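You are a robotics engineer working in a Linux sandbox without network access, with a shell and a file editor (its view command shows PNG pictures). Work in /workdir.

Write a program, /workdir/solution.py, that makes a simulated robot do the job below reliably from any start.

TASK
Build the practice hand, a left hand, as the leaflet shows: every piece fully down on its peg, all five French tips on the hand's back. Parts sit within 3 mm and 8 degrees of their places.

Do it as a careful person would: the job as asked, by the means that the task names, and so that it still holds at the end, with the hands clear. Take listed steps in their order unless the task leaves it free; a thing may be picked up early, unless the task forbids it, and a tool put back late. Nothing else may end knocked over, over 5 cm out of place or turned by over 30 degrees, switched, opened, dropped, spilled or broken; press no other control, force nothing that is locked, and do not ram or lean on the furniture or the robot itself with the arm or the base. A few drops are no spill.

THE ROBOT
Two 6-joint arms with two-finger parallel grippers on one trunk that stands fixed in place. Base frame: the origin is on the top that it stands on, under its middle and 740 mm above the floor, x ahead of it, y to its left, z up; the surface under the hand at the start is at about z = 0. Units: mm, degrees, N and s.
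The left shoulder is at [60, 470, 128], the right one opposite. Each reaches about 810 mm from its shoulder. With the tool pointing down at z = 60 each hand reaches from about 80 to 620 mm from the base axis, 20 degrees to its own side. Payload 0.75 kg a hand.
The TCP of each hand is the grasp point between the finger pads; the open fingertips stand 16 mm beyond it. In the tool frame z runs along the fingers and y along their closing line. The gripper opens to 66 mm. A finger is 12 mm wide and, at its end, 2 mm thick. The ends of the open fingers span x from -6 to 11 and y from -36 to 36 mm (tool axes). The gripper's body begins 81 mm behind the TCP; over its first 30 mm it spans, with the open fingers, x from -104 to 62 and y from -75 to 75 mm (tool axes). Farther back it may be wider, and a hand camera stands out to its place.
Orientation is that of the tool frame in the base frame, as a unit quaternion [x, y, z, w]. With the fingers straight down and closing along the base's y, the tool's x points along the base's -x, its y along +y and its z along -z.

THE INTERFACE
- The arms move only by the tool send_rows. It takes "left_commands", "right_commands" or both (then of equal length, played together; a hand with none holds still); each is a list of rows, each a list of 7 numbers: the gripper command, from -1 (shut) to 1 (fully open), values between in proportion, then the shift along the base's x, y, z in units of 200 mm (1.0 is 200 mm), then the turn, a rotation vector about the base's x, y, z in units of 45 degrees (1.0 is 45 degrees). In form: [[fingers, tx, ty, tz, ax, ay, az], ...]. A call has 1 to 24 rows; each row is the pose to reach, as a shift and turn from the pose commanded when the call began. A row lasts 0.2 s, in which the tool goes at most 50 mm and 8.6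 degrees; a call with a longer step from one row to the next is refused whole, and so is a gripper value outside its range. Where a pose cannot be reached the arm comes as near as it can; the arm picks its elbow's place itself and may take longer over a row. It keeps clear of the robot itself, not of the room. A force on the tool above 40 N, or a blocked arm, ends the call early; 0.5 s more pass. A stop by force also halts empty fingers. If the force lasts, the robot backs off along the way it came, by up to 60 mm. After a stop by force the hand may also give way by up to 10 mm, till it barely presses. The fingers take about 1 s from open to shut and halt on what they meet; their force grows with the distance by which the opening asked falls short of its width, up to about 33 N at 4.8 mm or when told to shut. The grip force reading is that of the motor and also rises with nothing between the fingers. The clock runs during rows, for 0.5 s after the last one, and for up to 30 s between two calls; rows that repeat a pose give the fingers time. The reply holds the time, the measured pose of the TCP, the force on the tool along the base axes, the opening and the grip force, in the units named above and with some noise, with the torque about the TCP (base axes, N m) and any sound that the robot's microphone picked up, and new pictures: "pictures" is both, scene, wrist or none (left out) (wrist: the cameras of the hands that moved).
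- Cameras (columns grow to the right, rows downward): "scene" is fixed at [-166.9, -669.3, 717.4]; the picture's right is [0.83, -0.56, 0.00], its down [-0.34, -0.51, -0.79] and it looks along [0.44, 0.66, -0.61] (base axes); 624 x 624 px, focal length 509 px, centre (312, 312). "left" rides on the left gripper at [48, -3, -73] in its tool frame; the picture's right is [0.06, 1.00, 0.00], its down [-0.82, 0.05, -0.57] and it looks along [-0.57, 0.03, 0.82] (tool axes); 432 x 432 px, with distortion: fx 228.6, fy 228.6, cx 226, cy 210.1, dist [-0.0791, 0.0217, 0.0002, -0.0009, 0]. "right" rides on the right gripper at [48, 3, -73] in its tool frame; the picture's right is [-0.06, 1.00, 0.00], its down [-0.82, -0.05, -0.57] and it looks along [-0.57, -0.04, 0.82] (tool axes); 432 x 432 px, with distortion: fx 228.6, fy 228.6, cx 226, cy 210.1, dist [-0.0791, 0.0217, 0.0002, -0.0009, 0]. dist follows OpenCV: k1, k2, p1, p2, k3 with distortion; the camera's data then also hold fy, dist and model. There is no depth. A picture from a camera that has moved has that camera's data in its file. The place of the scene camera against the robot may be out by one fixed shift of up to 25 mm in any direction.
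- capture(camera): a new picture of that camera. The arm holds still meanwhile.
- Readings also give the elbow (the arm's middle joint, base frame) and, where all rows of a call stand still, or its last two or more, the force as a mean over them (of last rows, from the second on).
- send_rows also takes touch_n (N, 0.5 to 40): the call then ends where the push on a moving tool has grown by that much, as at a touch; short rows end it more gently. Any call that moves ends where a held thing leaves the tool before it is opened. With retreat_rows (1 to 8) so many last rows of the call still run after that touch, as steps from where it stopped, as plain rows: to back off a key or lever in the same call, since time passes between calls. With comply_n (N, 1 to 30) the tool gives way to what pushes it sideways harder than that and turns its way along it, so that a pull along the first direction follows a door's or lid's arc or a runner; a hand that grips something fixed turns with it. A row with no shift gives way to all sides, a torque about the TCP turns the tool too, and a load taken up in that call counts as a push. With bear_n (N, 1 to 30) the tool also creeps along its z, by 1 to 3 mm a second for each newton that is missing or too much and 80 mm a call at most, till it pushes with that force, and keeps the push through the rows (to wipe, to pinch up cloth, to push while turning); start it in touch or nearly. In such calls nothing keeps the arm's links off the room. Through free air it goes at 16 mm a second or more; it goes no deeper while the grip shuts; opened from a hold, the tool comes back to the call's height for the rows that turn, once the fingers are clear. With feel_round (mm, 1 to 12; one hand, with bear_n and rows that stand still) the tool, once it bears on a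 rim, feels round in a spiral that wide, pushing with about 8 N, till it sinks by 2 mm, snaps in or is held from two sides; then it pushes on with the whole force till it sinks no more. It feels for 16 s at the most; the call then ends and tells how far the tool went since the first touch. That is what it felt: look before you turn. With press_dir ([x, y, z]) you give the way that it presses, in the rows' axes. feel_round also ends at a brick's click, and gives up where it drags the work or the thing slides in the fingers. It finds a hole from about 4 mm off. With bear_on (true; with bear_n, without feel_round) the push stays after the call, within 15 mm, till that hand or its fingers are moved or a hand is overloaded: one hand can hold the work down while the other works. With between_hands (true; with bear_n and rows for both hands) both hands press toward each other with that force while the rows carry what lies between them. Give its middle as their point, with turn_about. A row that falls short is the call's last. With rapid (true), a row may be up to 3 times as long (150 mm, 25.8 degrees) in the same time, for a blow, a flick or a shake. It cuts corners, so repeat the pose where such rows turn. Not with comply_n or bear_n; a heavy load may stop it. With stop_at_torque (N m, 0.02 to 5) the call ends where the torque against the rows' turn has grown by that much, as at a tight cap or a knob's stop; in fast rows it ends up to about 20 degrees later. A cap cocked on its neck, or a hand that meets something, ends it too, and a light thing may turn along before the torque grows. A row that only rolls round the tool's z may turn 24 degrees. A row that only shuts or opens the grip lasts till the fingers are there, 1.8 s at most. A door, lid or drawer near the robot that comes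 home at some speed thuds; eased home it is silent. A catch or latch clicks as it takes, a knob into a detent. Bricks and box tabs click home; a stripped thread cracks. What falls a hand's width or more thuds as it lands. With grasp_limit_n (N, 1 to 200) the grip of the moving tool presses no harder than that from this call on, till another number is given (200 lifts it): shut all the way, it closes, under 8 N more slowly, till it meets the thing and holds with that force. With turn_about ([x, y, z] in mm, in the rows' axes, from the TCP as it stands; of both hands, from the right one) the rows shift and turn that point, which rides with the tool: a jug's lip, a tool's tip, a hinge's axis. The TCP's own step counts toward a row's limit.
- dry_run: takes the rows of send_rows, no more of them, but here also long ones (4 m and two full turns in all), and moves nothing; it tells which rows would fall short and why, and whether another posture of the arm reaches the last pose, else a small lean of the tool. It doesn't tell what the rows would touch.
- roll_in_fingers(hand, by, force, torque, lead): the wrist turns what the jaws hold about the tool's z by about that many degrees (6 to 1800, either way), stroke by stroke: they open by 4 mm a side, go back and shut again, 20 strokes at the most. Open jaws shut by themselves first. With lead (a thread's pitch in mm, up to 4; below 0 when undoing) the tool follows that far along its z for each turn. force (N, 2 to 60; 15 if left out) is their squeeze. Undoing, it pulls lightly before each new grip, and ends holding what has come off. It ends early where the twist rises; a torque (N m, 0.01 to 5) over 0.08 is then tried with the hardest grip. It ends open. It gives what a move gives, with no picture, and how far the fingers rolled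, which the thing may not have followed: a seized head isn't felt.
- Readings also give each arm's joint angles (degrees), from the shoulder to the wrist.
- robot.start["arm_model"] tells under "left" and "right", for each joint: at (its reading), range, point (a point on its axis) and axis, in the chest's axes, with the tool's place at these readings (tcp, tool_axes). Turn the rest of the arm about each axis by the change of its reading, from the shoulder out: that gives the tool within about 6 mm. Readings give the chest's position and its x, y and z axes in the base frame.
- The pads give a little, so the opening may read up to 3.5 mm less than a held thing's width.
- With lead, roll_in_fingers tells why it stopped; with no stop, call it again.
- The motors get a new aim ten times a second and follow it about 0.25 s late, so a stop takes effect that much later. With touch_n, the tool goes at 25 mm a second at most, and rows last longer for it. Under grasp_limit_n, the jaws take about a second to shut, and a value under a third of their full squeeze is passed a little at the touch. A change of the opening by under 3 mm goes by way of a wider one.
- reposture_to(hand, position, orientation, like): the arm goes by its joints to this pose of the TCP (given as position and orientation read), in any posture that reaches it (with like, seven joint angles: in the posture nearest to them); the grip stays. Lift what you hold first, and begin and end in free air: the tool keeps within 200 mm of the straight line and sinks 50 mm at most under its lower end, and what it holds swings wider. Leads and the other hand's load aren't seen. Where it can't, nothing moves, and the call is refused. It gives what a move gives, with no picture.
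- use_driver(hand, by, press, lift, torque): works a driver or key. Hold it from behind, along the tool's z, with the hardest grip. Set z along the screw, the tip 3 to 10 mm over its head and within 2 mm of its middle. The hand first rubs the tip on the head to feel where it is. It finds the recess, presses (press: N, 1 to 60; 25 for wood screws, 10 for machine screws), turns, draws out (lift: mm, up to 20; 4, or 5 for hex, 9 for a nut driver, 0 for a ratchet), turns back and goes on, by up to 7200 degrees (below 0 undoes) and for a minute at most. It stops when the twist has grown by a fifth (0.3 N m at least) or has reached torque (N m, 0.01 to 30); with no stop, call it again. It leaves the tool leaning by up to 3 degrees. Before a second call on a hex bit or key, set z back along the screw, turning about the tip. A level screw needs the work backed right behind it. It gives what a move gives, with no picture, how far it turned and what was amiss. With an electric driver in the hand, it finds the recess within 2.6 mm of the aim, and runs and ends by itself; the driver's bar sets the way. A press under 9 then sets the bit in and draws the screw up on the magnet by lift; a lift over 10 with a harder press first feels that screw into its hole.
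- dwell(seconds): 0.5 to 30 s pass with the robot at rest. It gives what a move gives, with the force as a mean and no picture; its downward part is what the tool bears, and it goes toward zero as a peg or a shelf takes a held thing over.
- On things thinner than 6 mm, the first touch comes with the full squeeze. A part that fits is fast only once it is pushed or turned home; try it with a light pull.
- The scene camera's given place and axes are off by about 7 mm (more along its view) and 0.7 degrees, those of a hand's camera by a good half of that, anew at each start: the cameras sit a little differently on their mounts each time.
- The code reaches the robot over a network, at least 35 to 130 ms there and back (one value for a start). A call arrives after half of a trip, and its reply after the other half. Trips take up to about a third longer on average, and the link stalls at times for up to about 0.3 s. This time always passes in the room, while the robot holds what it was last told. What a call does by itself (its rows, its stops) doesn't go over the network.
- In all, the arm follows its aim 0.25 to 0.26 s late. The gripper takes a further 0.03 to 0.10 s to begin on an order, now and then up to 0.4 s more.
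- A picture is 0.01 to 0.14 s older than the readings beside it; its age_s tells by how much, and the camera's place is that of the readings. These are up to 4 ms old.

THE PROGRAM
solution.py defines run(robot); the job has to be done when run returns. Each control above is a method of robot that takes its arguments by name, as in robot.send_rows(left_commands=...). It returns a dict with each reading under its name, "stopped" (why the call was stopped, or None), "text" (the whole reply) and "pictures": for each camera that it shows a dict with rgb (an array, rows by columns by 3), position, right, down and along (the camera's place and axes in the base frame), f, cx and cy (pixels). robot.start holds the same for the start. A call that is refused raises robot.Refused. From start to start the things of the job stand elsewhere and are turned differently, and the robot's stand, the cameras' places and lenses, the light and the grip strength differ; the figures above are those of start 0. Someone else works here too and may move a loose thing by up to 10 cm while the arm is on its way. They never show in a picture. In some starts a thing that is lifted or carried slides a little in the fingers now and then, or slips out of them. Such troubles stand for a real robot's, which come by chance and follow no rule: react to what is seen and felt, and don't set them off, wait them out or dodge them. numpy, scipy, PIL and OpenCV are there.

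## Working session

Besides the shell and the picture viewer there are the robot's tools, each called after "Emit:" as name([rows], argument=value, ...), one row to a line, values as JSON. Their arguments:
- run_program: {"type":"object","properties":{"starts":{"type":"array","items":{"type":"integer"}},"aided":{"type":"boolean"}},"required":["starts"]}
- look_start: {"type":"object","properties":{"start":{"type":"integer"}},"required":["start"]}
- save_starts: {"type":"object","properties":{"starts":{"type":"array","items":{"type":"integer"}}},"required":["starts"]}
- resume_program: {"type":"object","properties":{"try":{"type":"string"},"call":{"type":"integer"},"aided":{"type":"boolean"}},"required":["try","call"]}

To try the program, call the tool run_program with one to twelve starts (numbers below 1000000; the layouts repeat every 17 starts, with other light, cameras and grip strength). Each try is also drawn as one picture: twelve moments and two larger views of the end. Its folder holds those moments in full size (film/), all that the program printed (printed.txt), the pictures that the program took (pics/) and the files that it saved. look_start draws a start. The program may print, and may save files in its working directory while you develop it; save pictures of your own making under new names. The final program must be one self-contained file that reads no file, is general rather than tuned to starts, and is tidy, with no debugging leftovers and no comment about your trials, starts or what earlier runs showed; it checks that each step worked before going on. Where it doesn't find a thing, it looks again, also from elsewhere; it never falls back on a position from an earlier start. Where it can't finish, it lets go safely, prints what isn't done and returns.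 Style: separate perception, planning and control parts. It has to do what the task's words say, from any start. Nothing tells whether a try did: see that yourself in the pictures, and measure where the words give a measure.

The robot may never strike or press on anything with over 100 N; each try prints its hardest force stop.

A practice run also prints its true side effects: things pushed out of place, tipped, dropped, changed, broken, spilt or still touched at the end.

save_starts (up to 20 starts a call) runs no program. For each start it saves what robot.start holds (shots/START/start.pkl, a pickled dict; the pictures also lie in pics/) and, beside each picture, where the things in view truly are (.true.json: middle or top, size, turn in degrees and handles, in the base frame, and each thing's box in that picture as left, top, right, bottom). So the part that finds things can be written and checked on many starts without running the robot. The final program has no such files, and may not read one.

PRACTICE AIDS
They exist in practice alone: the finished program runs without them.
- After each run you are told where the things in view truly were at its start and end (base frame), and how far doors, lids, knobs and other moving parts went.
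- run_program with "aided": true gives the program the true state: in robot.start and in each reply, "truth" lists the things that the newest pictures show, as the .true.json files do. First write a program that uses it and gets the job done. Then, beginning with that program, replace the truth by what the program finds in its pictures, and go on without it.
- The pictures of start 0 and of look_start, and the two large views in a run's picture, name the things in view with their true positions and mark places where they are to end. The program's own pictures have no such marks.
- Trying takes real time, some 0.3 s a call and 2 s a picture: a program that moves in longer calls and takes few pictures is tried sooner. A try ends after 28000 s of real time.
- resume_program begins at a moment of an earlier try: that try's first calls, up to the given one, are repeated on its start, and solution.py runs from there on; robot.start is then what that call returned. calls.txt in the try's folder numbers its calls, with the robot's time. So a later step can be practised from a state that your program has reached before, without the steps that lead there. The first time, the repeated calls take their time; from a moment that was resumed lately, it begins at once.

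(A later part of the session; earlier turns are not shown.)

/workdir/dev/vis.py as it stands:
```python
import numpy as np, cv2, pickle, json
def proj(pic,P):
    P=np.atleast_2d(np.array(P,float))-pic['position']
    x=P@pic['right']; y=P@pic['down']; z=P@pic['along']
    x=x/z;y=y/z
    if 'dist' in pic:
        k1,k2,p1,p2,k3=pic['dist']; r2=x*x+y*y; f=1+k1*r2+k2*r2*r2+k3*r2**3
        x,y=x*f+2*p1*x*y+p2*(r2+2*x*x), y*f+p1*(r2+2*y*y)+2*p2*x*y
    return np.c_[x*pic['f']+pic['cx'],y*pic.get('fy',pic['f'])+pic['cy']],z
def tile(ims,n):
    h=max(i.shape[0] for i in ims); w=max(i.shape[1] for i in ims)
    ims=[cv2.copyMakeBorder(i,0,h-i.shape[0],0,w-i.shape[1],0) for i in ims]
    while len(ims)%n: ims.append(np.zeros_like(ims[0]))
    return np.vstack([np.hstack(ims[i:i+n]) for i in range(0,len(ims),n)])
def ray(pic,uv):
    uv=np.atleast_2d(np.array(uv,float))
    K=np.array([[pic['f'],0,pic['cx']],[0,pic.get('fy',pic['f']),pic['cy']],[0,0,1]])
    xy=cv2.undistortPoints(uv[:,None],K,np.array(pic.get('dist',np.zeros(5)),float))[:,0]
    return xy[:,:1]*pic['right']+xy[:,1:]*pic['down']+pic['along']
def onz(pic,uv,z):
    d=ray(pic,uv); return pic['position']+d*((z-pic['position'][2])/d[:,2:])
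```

```bash
cd /workdir; ls -la . dev src runs; wc -l dev/*.py src/*.py solution.py
```

```text
.:
total 40
drwxr-xr-x  8 agent agent 4096 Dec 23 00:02 .
drwxr-xr-x 22 root  root  4096 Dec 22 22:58 ..
drwxr-xr-x  3 agent agent 4096 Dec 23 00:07 dev
drwxr-xr-x  2 agent agent 4096 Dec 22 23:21 pics
drwxr-xr-x  8 agent agent 4096 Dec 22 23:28 runs
drwxr-xr-x 19 agent agent 4096 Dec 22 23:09 shots
-rw-r--r--  1 agent agent 2877 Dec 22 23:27 solution.py
drwxr-xr-x  2 agent agent 4096 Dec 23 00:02 src
drwxr-xr-x  3 agent agent 4096 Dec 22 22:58 start0

dev:
total 145424
drwxr-xr-x 3 agent agent      4096 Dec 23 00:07 .
drwxr-xr-x 8 agent agent      4096 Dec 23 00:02 ..
drwxr-xr-x 2 agent agent      4096 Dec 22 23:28 __pycache__
-rw-r--r-- 1 agent agent 148825244 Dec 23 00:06 ba.pkl
-rw-r--r-- 1 agent agent      5931 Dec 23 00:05 ba.py
-rw-r--r-- 1 agent agent      1822 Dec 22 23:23 bot.py
-rw-r--r-- 1 agent agent      1466 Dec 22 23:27 clear.py
-rw-r--r-- 1 agent agent      1261 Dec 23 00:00 coarse.pkl
-rw-r--r-- 1 agent agent      2633 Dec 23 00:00 coarse.py
-rw-r--r-- 1 agent agent      8597 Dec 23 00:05 edges.py
-rw-r--r-- 1 agent agent      1562 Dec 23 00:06 kerr.py
-rw-r--r-- 1 agent agent      1892 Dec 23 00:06 kerr2.py
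-rw-r--r-- 1 agent agent      1772 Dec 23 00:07 kerr3.py
-rw-r--r-- 1 agent agent      1753 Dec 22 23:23 kin.py
-rw-r--r-- 1 agent agent      4386 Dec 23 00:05 shapes.py
-rw-r--r-- 1 agent agent      1016 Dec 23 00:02 t1.py
-rw-r--r-- 1 agent agent       964 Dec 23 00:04 t2.py
-rw-r--r-- 1 agent agent      1112 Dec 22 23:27 vis.py

runs:
total 32
drwxr-xr-x 8 agent agent 4096 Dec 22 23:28 .
drwxr-xr-x 8 agent agent 4096 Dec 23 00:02 ..
drwxr-xr-x 3 agent agent 4096 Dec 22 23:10 002_start1
drwxr-xr-x 4 agent agent 4096 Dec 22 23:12 003_start6
drwxr-xr-x 4 agent agent 4096 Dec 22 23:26 004_start6
drwxr-xr-x 4 agent agent 4096 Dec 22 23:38 005_start15
drwxr-xr-x 4 agent agent 4096 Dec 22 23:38 005_start2
drwxr-xr-x 4 agent agent 4096 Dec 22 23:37 005_start6

src:
total 16
drwxr-xr-x 2 agent agent 4096 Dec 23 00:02 .
drwxr-xr-x 8 agent agent 4096 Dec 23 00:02 ..
-rw-r--r-- 1 agent agent 4467 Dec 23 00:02 a_geometry.py
   86 dev/ba.py
   34 dev/bot.py
   28 dev/clear.py
   46 dev/coarse.py
  159 dev/edges.py
   21 dev/kerr.py
   19 dev/kerr2.py
   21 dev/kerr3.py
   31 dev/kin.py
   57 dev/shapes.py
   17 dev/t1.py
   16 dev/t2.py
   21 dev/vis.py
  140 src/a_geometry.py
   47 solution.py
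  743 total
```

```bash
cd /workdir; cat src/a_geometry.py; cat dev/edges.py; cat dev/shapes.py
```

```text
"""Builds the practice hand: wrist, cuff, palm, finger joints and tips, each pushed down on its peg.

Parts of this file: geometry, models, perception, planning, control, the job.
Lengths are in mm and angles in radians, unless a name says otherwise. A pose is a 4 x 4 matrix.
"""
import itertools

import cv2
import numpy as np
from scipy.optimize import least_squares
from scipy.spatial import ConvexHull
from scipy.spatial.transform import Rotation

# ======================================================================================== geometry

DEG = np.pi / 180
HANDS = ("left", "right")
SIDE = {"left": -1, "right": 1}


def shift(x=0.0, y=0.0, z=0.0):
    pose = np.eye(4)
    pose[:3, 3] = x, y, z
    return pose


def turn(axis, angle):
    pose = np.eye(4)
    i, j = (axis + 1) % 3, (axis + 2) % 3
    pose[i, i] = pose[j, j] = np.cos(angle)
    pose[j, i] = np.sin(angle)
    pose[i, j] = -pose[j, i]
    return pose


def make_pose(rotation, position):
    pose = np.eye(4)
    pose[:3, :3], pose[:3, 3] = rotation, position
    return pose


def inverse(pose):
    return make_pose(pose[:3, :3].T, -pose[:3, :3].T @ pose[:3, 3])


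def carry(pose, points):
    return np.asarray(points, float) @ pose[:3, :3].T + pose[:3, 3]


def nudge(twist):
    """The pose of a small shift and rotation vector."""
    return make_pose(cv2.Rodrigues(np.array(twist[3:], float))[0], twist[:3])


def twist_of(pose):
    return np.r_[pose[:3, 3], Rotation.from_matrix(pose[:3, :3]).as_rotvec()]


def adjoint(pose):
    """Takes a twist in the pose's own axes to the outer frame."""
    rotation, (x, y, z) = pose[:3, :3], pose[:3, 3]
    matrix = np.zeros((6, 6))
    matrix[:3, :3] = matrix[3:, 3:] = rotation
    matrix[:3, 3:] = np.array([[0, -z, y], [z, 0, -x], [-y, x, 0]]) @ rotation
    return matrix


def gap_between(a, b):
    """Distance and angle between two poses."""
    twist = twist_of(inverse(a) @ b)
    return np.linalg.norm(twist[:3]), np.linalg.norm(twist[3:])


def blend(a, b, share):
    twist = twist_of(inverse(a) @ b)
    return a @ nudge(twist * share)


def unit(vector):
    return np.asarray(vector, float) / max(np.linalg.norm(vector), 1e-9)


def wrap(angle, period=2 * np.pi):
    return (angle + period / 2) % period - period / 2


def yaw_of(pose):
    return np.arctan2(pose[1, 0], pose[0, 0])


def lean_of(pose):
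    return np.arccos(np.clip(pose[2, 2], -1, 1))


SHOULDER = {hand: np.array([60.0, -470.0 * SIDE[hand], 128.0]) for hand in HANDS}
UPPER_ARM, FOREARM, HAND_LENGTH = (59.55, 0.0, 300.0), 300.0, 199.7
JOINT_AXES = (2, 1, 1, 2, 1, 2)


def joint_frames(hand, joints):
    """The frame behind each joint, and that of the tool."""
    links = (SHOULDER[hand], (0, 0, 0), UPPER_ARM, (0, 0, FOREARM), (0, 0, 0), (0, 0, 0))
    pose, frames = np.eye(4), []
    for link, axis, angle in zip(links, JOINT_AXES, joints):
        pose = pose @ shift(*link) @ turn(axis, angle * (SIDE[hand] if axis == 2 else 1))
        frames.append(pose)
    return frames + [pose @ shift(z=HAND_LENGTH)]


def tool_pose(hand, joints):
    return joint_frames(hand, joints)[-1]


def joint_twists(hand, frames):
    """Column by column, the twist (base frame) that each joint gives."""
    columns = []
    for frame, axis in zip(frames, JOINT_AXES):
        direction = frame[:3, axis] * (SIDE[hand] if axis == 2 else 1)
        x, y, z = frame[:3, 3]
        a, b, c = direction
        columns.append((y * c - z * b, z * a - x * c, x * b - y * a, a, b, c))
    return np.array(columns).T


def joints_for(hand, pose):
    """Joint angles (elbow up, wrist bent down) that give a tool pose, or None out of reach."""
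    wrist = pose[:3, 3] - pose[:3, 2] * HAND_LENGTH - SHOULDER[hand]
    upper, crook = np.hypot(UPPER_ARM[0], UPPER_ARM[2]), np.arctan2(UPPER_ARM[0], UPPER_ARM[2])
    cosine = (wrist @ wrist - upper ** 2 - FOREARM ** 2) / (2 * upper * FOREARM)
    if abs(cosine) > 1:
        return None
    bend, swing = np.arccos(cosine), np.arctan2(wrist[1], wrist[0])
    raised = np.arctan2(np.hypot(wrist[0], wrist[1]), wrist[2])
    raised -= np.arctan2(FOREARM * np.sin(bend), upper + FOREARM * np.cos(bend))
    rest = (turn(2, swing) @ turn(1, raised + bend))[:3, :3].T @ pose[:3, :3]
    side = SIDE[hand]
    return np.array([side * swing, raised - crook, bend + crook, side * np.arctan2(rest[1, 2], rest[0, 2]),
                     np.arccos(np.clip(rest[2, 2], -1, 1)), side * np.arctan2(rest[2, 1], -rest[2, 0])])


import sys; sys.path.insert(0,'/workdir/src')
from a_geometry import *
SKIN, WHITE, PINK, GOLD, DARK, TEAL, GREY, PRINT, JAW = range(9)

class Solid:
    def __init__(self, points, stuff, traced=True):
        self.points, self.stuff, self.traced = np.array(points, float), stuff, traced
        self.planes = np.unique(ConvexHull(self.points).equations.round(4), axis=0).astype(np.float32)
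        self.middle = (self.points.min(0) + self.points.max(0)) / 2
        self.radius = np.linalg.norm(self.points - self.middle, axis=1).max()
    def entry(self, eye, rays):
        """How far along each ray (in ray lengths) it enters; inf where it misses."""
        slope = self.planes[:, :3] @ rays.T.astype(np.float32)
        height = (self.planes[:, :3] @ eye.astype(np.float32) + self.planes[:, 3])[:, None]
        with np.errstate(divide="ignore", invalid="ignore"):
            reach = -height / slope
        near = np.where(slope < 0, reach, 0).max(0)
        far = np.where(slope >= 0, reach, np.inf).min(0)
        return np.where(near < far, near, np.inf)

class Picture:
    def __init__(self, shot, balance):
        self.rgb = cv2.GaussianBlur(shot["rgb"].astype(np.float32) * np.float32(balance), (0, 0), 0.5)
        self.focal = np.array([shot["f"], shot.get("fy", shot["f"])])
        self.centre = np.array([shot["cx"], shot["cy"]])
        self.dist = np.array(shot.get("dist", np.zeros(5)), float)
        self.size = self.rgb.shape[0]
    def pixels(self, xy):
        k1, k2, p1, p2, k3 = self.dist
        x, y = xy[..., 0], xy[..., 1]
        r2 = x * x + y * y
        gain = 1 + r2 * (k1 + r2 * (k2 + r2 * k3))
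        bent = np.stack([x * gain + 2 * p1 * x * y + p2 * (r2 + 2 * x * x),
                         y * gain + p1 * (r2 + 2 * y * y) + 2 * p2 * x * y], -1)
        return bent * self.focal + self.centre
    def colours(self, xy):
        uv = self.pixels(xy).astype(np.float32)
        return cv2.remap(self.rgb, uv[..., 0], uv[..., 1], cv2.INTER_LINEAR, borderMode=cv2.BORDER_REPLICATE)

def first_hits(placed, rays):
    """placed: list of (solid, pose in camera). Depth and stuff of what each ray meets first."""
    depth, stuff = np.full(len(rays), np.inf), np.full(len(rays), GREY)
    ways = rays / np.linalg.norm(rays, axis=1, keepdims=True)
    for solid, pose in placed:
        middle = pose[:3, :3] @ solid.middle + pose[:3, 3]
        room = middle @ middle - solid.radius ** 2
        near = np.flatnonzero(ways @ middle > np.sqrt(room)) if room > 0 else np.arange(len(rays))
        if len(near):
            entry = solid.entry(-pose[:3, :3].T @ pose[:3, 3], rays[near] @ pose[:3, :3])
            first = entry < depth[near]
            depth[near[first]], stuff[near[first]] = entry[first], solid.stuff
    return depth, stuff

def outline(solid, pose, step):
    seen = carry(pose, solid.points)
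    if seen[:, 2].min() < 12: return None
    xy = seen[:, :2] / seen[:, 2:]
    if (xy.min(0) > 1.1).any() or (xy.max(0) < -1.1).any(): return None
    ring = cv2.convexHull(np.float32(xy * 100), returnPoints=False)[:, 0]
    after = np.roll(ring, -1)
    sides = xy[after] - xy[ring]
    lengths = np.linalg.norm(sides, axis=1) + 1e-12
    ends = np.cumsum(lengths)
    count = int(np.clip(ends[-1] / step, 12, 140))
    along = (np.arange(count) + 0.5) * ends[-1] / count
    k = np.searchsorted(ends, along)
    share = 1 - (ends[k] - along) / lengths[k]
    za, zb = seen[ring[k], 2], seen[after[k], 2]
    share = share * za / (share * za + (1 - share) * zb)
    normals = np.c_[sides[k, 1], -sides[k, 0]] / lengths[k, None]
    return ring[k], after[k], share, normals

def soft(value, level, width):
    return 1 / (1 + np.exp(np.clip((level - value) / width, -30, 30)))

def likeness(rgb):
    r, g, b = rgb[..., 0], rgb[..., 1], rgb[..., 2]
    red, yellow, light = (r - g) / (r + g + 20), (g - b) / (g + b + 20), (r + g + b) / 3
    warm = soft(red + yellow, 0.15, 0.02)
    teal = soft(-red, 0.09, 0.02)
    gold = soft(yellow - 1.6 * red, 0.08, 0.025) * warm
    pink = soft(0.35 * red - yellow, 0.0, 0.012) * soft(red, 0.09, 0.015)
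    plain = (1 - warm) * (1 - teal) * (1 - pink)
    bright = soft(light, 55, 6)
    skin = warm * (1 - gold) * (1 - pink)
    return np.stack([skin, plain * bright, pink, gold, plain * soft(-light, -105, 10), teal, plain * bright, plain * bright, plain * (1 - bright)], -1)

def edge_channels():
    table = np.zeros((9, 9, 4), np.float32)
    for stuffs, others, mix, step in (
            ((SKIN,), (WHITE, TEAL, GREY, PRINT, DARK), (1, 0, -1), 45),
            ((GOLD,), (WHITE, TEAL, GREY, PRINT, DARK), (.5, .5, -1), 45),
            ((GOLD,), (SKIN,), (-.5, 1.5, -1), 40),
            ((SKIN,), (PINK,), (-.3, 1.3, -1), 18),
            ((PINK,), (WHITE, TEAL, GREY), (1, -1, 0), 30),
            ((WHITE,), (TEAL, DARK), (1, 0, 0), 60),
            ((TEAL,), (DARK,), (-1, .5, .5), 22),
            ((GREY,), (TEAL, DARK), (1, 0, 0), 70)):
        for a, b in itertools.product(stuffs, others):
            table[a, b] = (*mix, step)
            table[b, a] = (*np.negative(mix), step)
    return table
CHANNELS = edge_channels()

def find_edges(picture, xy, normals, inner, outer, reach):
    """Offset (in units of xy) along each normal at which the picture shows the edge, and its weight."""
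    px = 1 / picture.focal[0]
    steps = np.arange(-int(2 * reach) - 6, int(2 * reach) + 7) * 0.5
    strips = picture.colours(xy[:, None] + normals[:, None] * (steps * px)[:, None])
    channel = CHANNELS[inner, outer]
    level = np.einsum("nkc,nc->nk", strips, channel[:, :3]) / channel[:, 3:]
    fall = level[:, 4:-8] - level[:, 8:-4]
    shade = np.clip(np.maximum(strips[:, 2:-10], strips[:, 10:-2]).max(2) / 130, 0.35, 1)
    like = likeness(strips)
    own = np.take_along_axis(like, inner[:, None, None], 2)[..., 0]
    other = np.take_along_axis(like, outer[:, None, None], 2)[..., 0]
    other = np.where(((inner == SKIN) | (inner == GOLD))[:, None] & (outer != PINK)[:, None], 1 - own, other + 0.5 * (1 - own) * (inner == WHITE)[:, None] * like[..., TEAL])
    fits = np.maximum(own[:, 1:-11], own[:, 3:-9]) * np.maximum(other[:, 9:-3], other[:, 11:-1])
    at = steps[6:-6]
    peak = np.zeros(fall.shape, bool)
    peak[:, 1:-1] = (fall[:, 1:-1] >= fall[:, :-2]) & (fall[:, 1:-1] > fall[:, 2:])
    quality = np.clip(fall / shade / 0.45, 0, 1) * fits * peak
    best = np.argmax(quality * np.exp(-0.7 * (at / reach) ** 2), 1)
    rows = np.arange(len(xy))
    best = np.clip(best, 1, len(at) - 2)
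    a, b, c = fall[rows, best - 1], fall[rows, best], fall[rows, best + 1]
    fine = np.clip(0.5 * (a - c) / np.minimum(a - 2 * b + c, -1e-6), -1, 1)
    return (at[best] + 0.5 * fine) * px, quality[rows, best]

def trace(picture, bodies, traced, reach, step=2.5):
    """bodies: list of (solids, pose in camera). Returns for each traced index dict of samples."""
    px = 1 / picture.focal[0]
    placed = [(s, pose) for solids, pose in bodies for s in solids]
    rows = []
    for n in traced:
        solids, pose = bodies[n]
        for m, s in enumerate(solids):
            o = outline(s, pose, step * px) if s.traced else None
            if o is not None:
                a, b, share, normals = o
                local = s.points[a] + share[:, None] * (s.points[b] - s.points[a])
                rows.append(np.c_[carry(pose, local), normals, local, np.tile([n, m, s.stuff], (len(a), 1)), a, b, share])
    if not rows: return None
    rows = np.vstack(rows)
    xy = rows[:, :2] / rows[:, 2:3]
    uv = picture.pixels(xy)
    keep = (abs(xy).max(1) < 1.2) & (uv.min(1) > 4) & (uv.max(1) < picture.size - 5)
    rows, xy = rows[keep], xy[keep]
    if not len(rows): return None
    normals, n = rows[:, 3:5], len(rows)
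    rays = np.c_[np.vstack([xy, xy - 1.5 * px * normals, xy + 1.5 * px * normals]), np.ones(3 * n)]
    depth, stuff = first_hits(placed, rays)
    inner, outer = rows[:, 10].astype(int), stuff[2 * n:]
    keep = (depth[:n] > rows[:, 2] - 1.0) & (stuff[n:2 * n] == inner) & (CHANNELS[inner, outer, 3] > 0) & (depth[2 * n:] > rows[:, 2] - 6)
    if not keep.any(): return None
    rows, xy, normals, inner, outer = rows[keep], xy[keep], normals[keep], inner[keep], outer[keep]
    offset, weight = find_edges(picture, xy, normals, inner, outer, reach)
    return dict(local=rows[:, 5:8], body=rows[:, 8].astype(int), solid=rows[:, 9].astype(int), a=rows[:, 11].astype(int), b=rows[:, 12].astype(int), share=rows[:, 13],
                normal=normals, goal=xy + normals * offset[:, None], xy=xy, weight=weight, inner=inner, outer=outer, off=offset / px)
from edges import *
def oval(a,b,z,x=0,y=0,power=2.,n=28):
    t=(np.arange(n))*2*np.pi/n; c,s=np.cos(t),np.sin(t)
    return np.c_[x+a*np.sign(c)*abs(c)**(2/power),y+b*np.sign(s)*abs(s)**(2/power),np.full(n,z)]
def peg(w,d,h,c,ch):
    return np.array([[sx*(w/2-k),sy*(d/2-k),z] for k,z in((0,0),(0,h-ch),(c,h)) for sx in(-1,1) for sy in(-1,1)])
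def box(x,y,z): return np.array(list(itertools.product(x,y,z)),float)
P0={
'long':dict(h=36.,a=[9.3,9.1,8.7,8.9],b=[8.9,8.7,8.3,8.5],pw=2.3,peg=[8.4,5.65,11,1.2,2.5]),
'short':dict(h=21.,a=[8.7,8.7,8.3,8.3],b=[8.3,8.3,7.9,7.8],pw=2.3,peg=[8.4,5.65,11,1.2,2.5]),
'thumb':dict(h=28.,a=[11.4,11.2,10.8,11],b=[10.4,10.3,9.8,9.8],pw=2.3,peg=[11.2,7.3,12,1.2,2.5]),
'wrist':dict(h=44.,a=[28,27,26,24.8],b=[20.8,20,19,17.2],pw=2.3,peg=[22,12,18,1.2,2.5]),
'base':dict(r=62.,h=12.,peg=[22,12,24,1.2,2.5]),
'cuff':dict(a=33.6,b=26.5,t=3.,h=12.,pw=2.),
'tip':dict(h=25.2,a=[8.2,8.45,8.07,6.9,5,1.],b=[7.7,7.55,7.07,5.6,4.3,1.],y=[0.,0,0,0,0],pw=2.3,nw=[3,6.5,6.9,6,2.6],nz=[8.4,14.4,23.7,27.4,31],ny=[8.05,8.5,8.5,8.2,8.2],nk=.074),
'thumbtip':dict(h=30.,a=[10.6,10.9,10.4,8.9,6.4,1.],b=[9.6,9.4,8.8,7,5.4,1.],y=[0.,0,0,0,0],pw=2.3,nw=[3.9,8.4,8.9,7.7,3.3],nz=[10.,17,28,32,36],ny=[10,10.4,10.4,10.1,10.1],nk=.057),
'palm':dict(a=[24,31.5,41,42.7,39,27],b=[17,16.6,15,12.5,10,6],x=[0.,0,0,0,6],pw=2.8,
  kx=[-34.,-11.7,10.8,33],kz=[74.,84,88,83],ka=[-9.,-3,2,8],kr=[9.3,8.9,10.4,10.4,10,12],peg=[8.4,5.65,11,1.2,2.5],
  tx=54.,tz=44.,ta=28.,tr=[11.2,10.4,14.8,14.5,12,13.6,5.5,5.4],tpeg=[11.2,7.3,12,1.2,2.5]),
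'mat':dict(w=310.,l=660.),
}
def socket(x,z,a): return shift(x,0,z)@turn(1,a*DEG)
def shape(k,p):
    if k in('long','short','thumb','wrist'):
        h=p['h']; R=[oval(a,b,z*h,power=p['pw']) for a,b,z in zip(p['a'],p['b'],(0,.25,.6,1))]; return [(np.vstack(R[:3]),SKIN),(np.vstack(R[2:]),SKIN),(peg(*p['peg'])+[0,0,h],WHITE)]
    if k=='base': return [(np.vstack([oval(p['r'],p['r'],z,n=48) for z in(0,p['h'])]),DARK),(peg(*p['peg'])+[0,0,p['h']],WHITE)]
    if k=='cuff':
        R=np.array([oval(p['a']-t,p['b']-t,z,power=p['pw'],n=32) for t in(0,p['t']) for z in(0,p['h'])])
        return [(R[:,[i,(i+1)%32]].reshape(-1,3),GOLD) for i in range(32)]
    if k in('tip','thumbtip'):
        h=p['h']; body=np.vstack([oval(a,b,z*h,y=y,power=p['pw']) for a,b,z,y in zip(p['a'],p['b'],(0,.35,.62,.82,.94,1),[0,*p['y']])])
        def nail(rows,us): return np.array([[u*p['nw'][i],-p['ny'][i]+p['nk']*(u*p['nw'][i])**2+t,p['nz'][i]] for i in rows for u in us for t in(0,.8)])
        return [(body,SKIN),(nail((0,1,2),(-1,-.5,0,.5,1)),PINK),(nail((2,3,4),(-1,-.5,0)),WHITE),(nail((2,3,4),(0,.5,1)),WHITE)]
    if k=='palm':
        out=[(np.vstack([oval(a,b,z,x=x,power=p['pw'],n=36) for a,b,z,x in zip(p['a'],p['b'],(0,18,45,62,71,77),[0,*p['x']])]),SKIN)]
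        r=p['kr']
        for x,z,a in zip(p['kx'],p['kz'],p['ka']):
            T=socket(x,z,a); out+=[(carry(T,np.vstack([oval(r[0],r[1],0,power=2.2),oval(r[2],r[3],-7,power=2.2),oval(r[4],r[5],-17,power=2.2)])),SKIN),(carry(T,peg(*p['peg'])),WHITE)]
        T=socket(p['tx'],p['tz'],p['ta']); r=p['tr']
        out+=[(carry(T,np.vstack([oval(r[2*i],r[2*i+1],z,power=2.2) for i,z in enumerate((0,-20,-35,-45))])),SKIN),(carry(T,peg(*p['tpeg'])),WHITE)]
        return out
    if k=='mat':
        xs=np.linspace(-.5,.5,5)*p['w']; ys=np.linspace(-.5,.5,9)*p['l']
        return [(box(xs[i:i+2],ys[j:j+2],(0,6)),TEAL) for i in range(4) for j in range(8)]
def jaws(w):
    out=[]
    for s in(-1,1):
        out.append(Solid(np.vstack([box((-7,9),(s*(w/2-.7),s*(w/2+4)),(17,)),box((-22,24),(s*(w/2+1.5),s*(w/2+48)),(-75,)),box((-16,27),(s*(w/2+3),s*(w/2+48)),(-38,))]),JAW,False))
    return out
NAMES={'long finger joint':'long','short finger joint':'short','fingertip':'tip','thumb joint':'thumb','thumb tip':'thumbtip','wrist piece':'wrist','palm piece':'palm','gold cuff':'cuff'}
def draw(pic,S,scale=3,box=None):
    im=cv2.resize(np.clip(pic.rgb[...,::-1],0,255).astype(np.uint8),None,fx=scale,fy=scale,interpolation=cv2.INTER_CUBIC)
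    if S is not None:
        for a,b,w in zip((pic.pixels(S['xy'])+.5)*scale-.5,(pic.pixels(S['goal'])+.5)*scale-.5,S['weight']):
            if w>.25: cv2.line(im,tuple(a.round().astype(int)),tuple(b.round().astype(int)),(0,0,255))
            cv2.circle(im,tuple(a.round().astype(int)),1,(0,255,0) if w>.25 else (255,0,0),-1)
    return im
```

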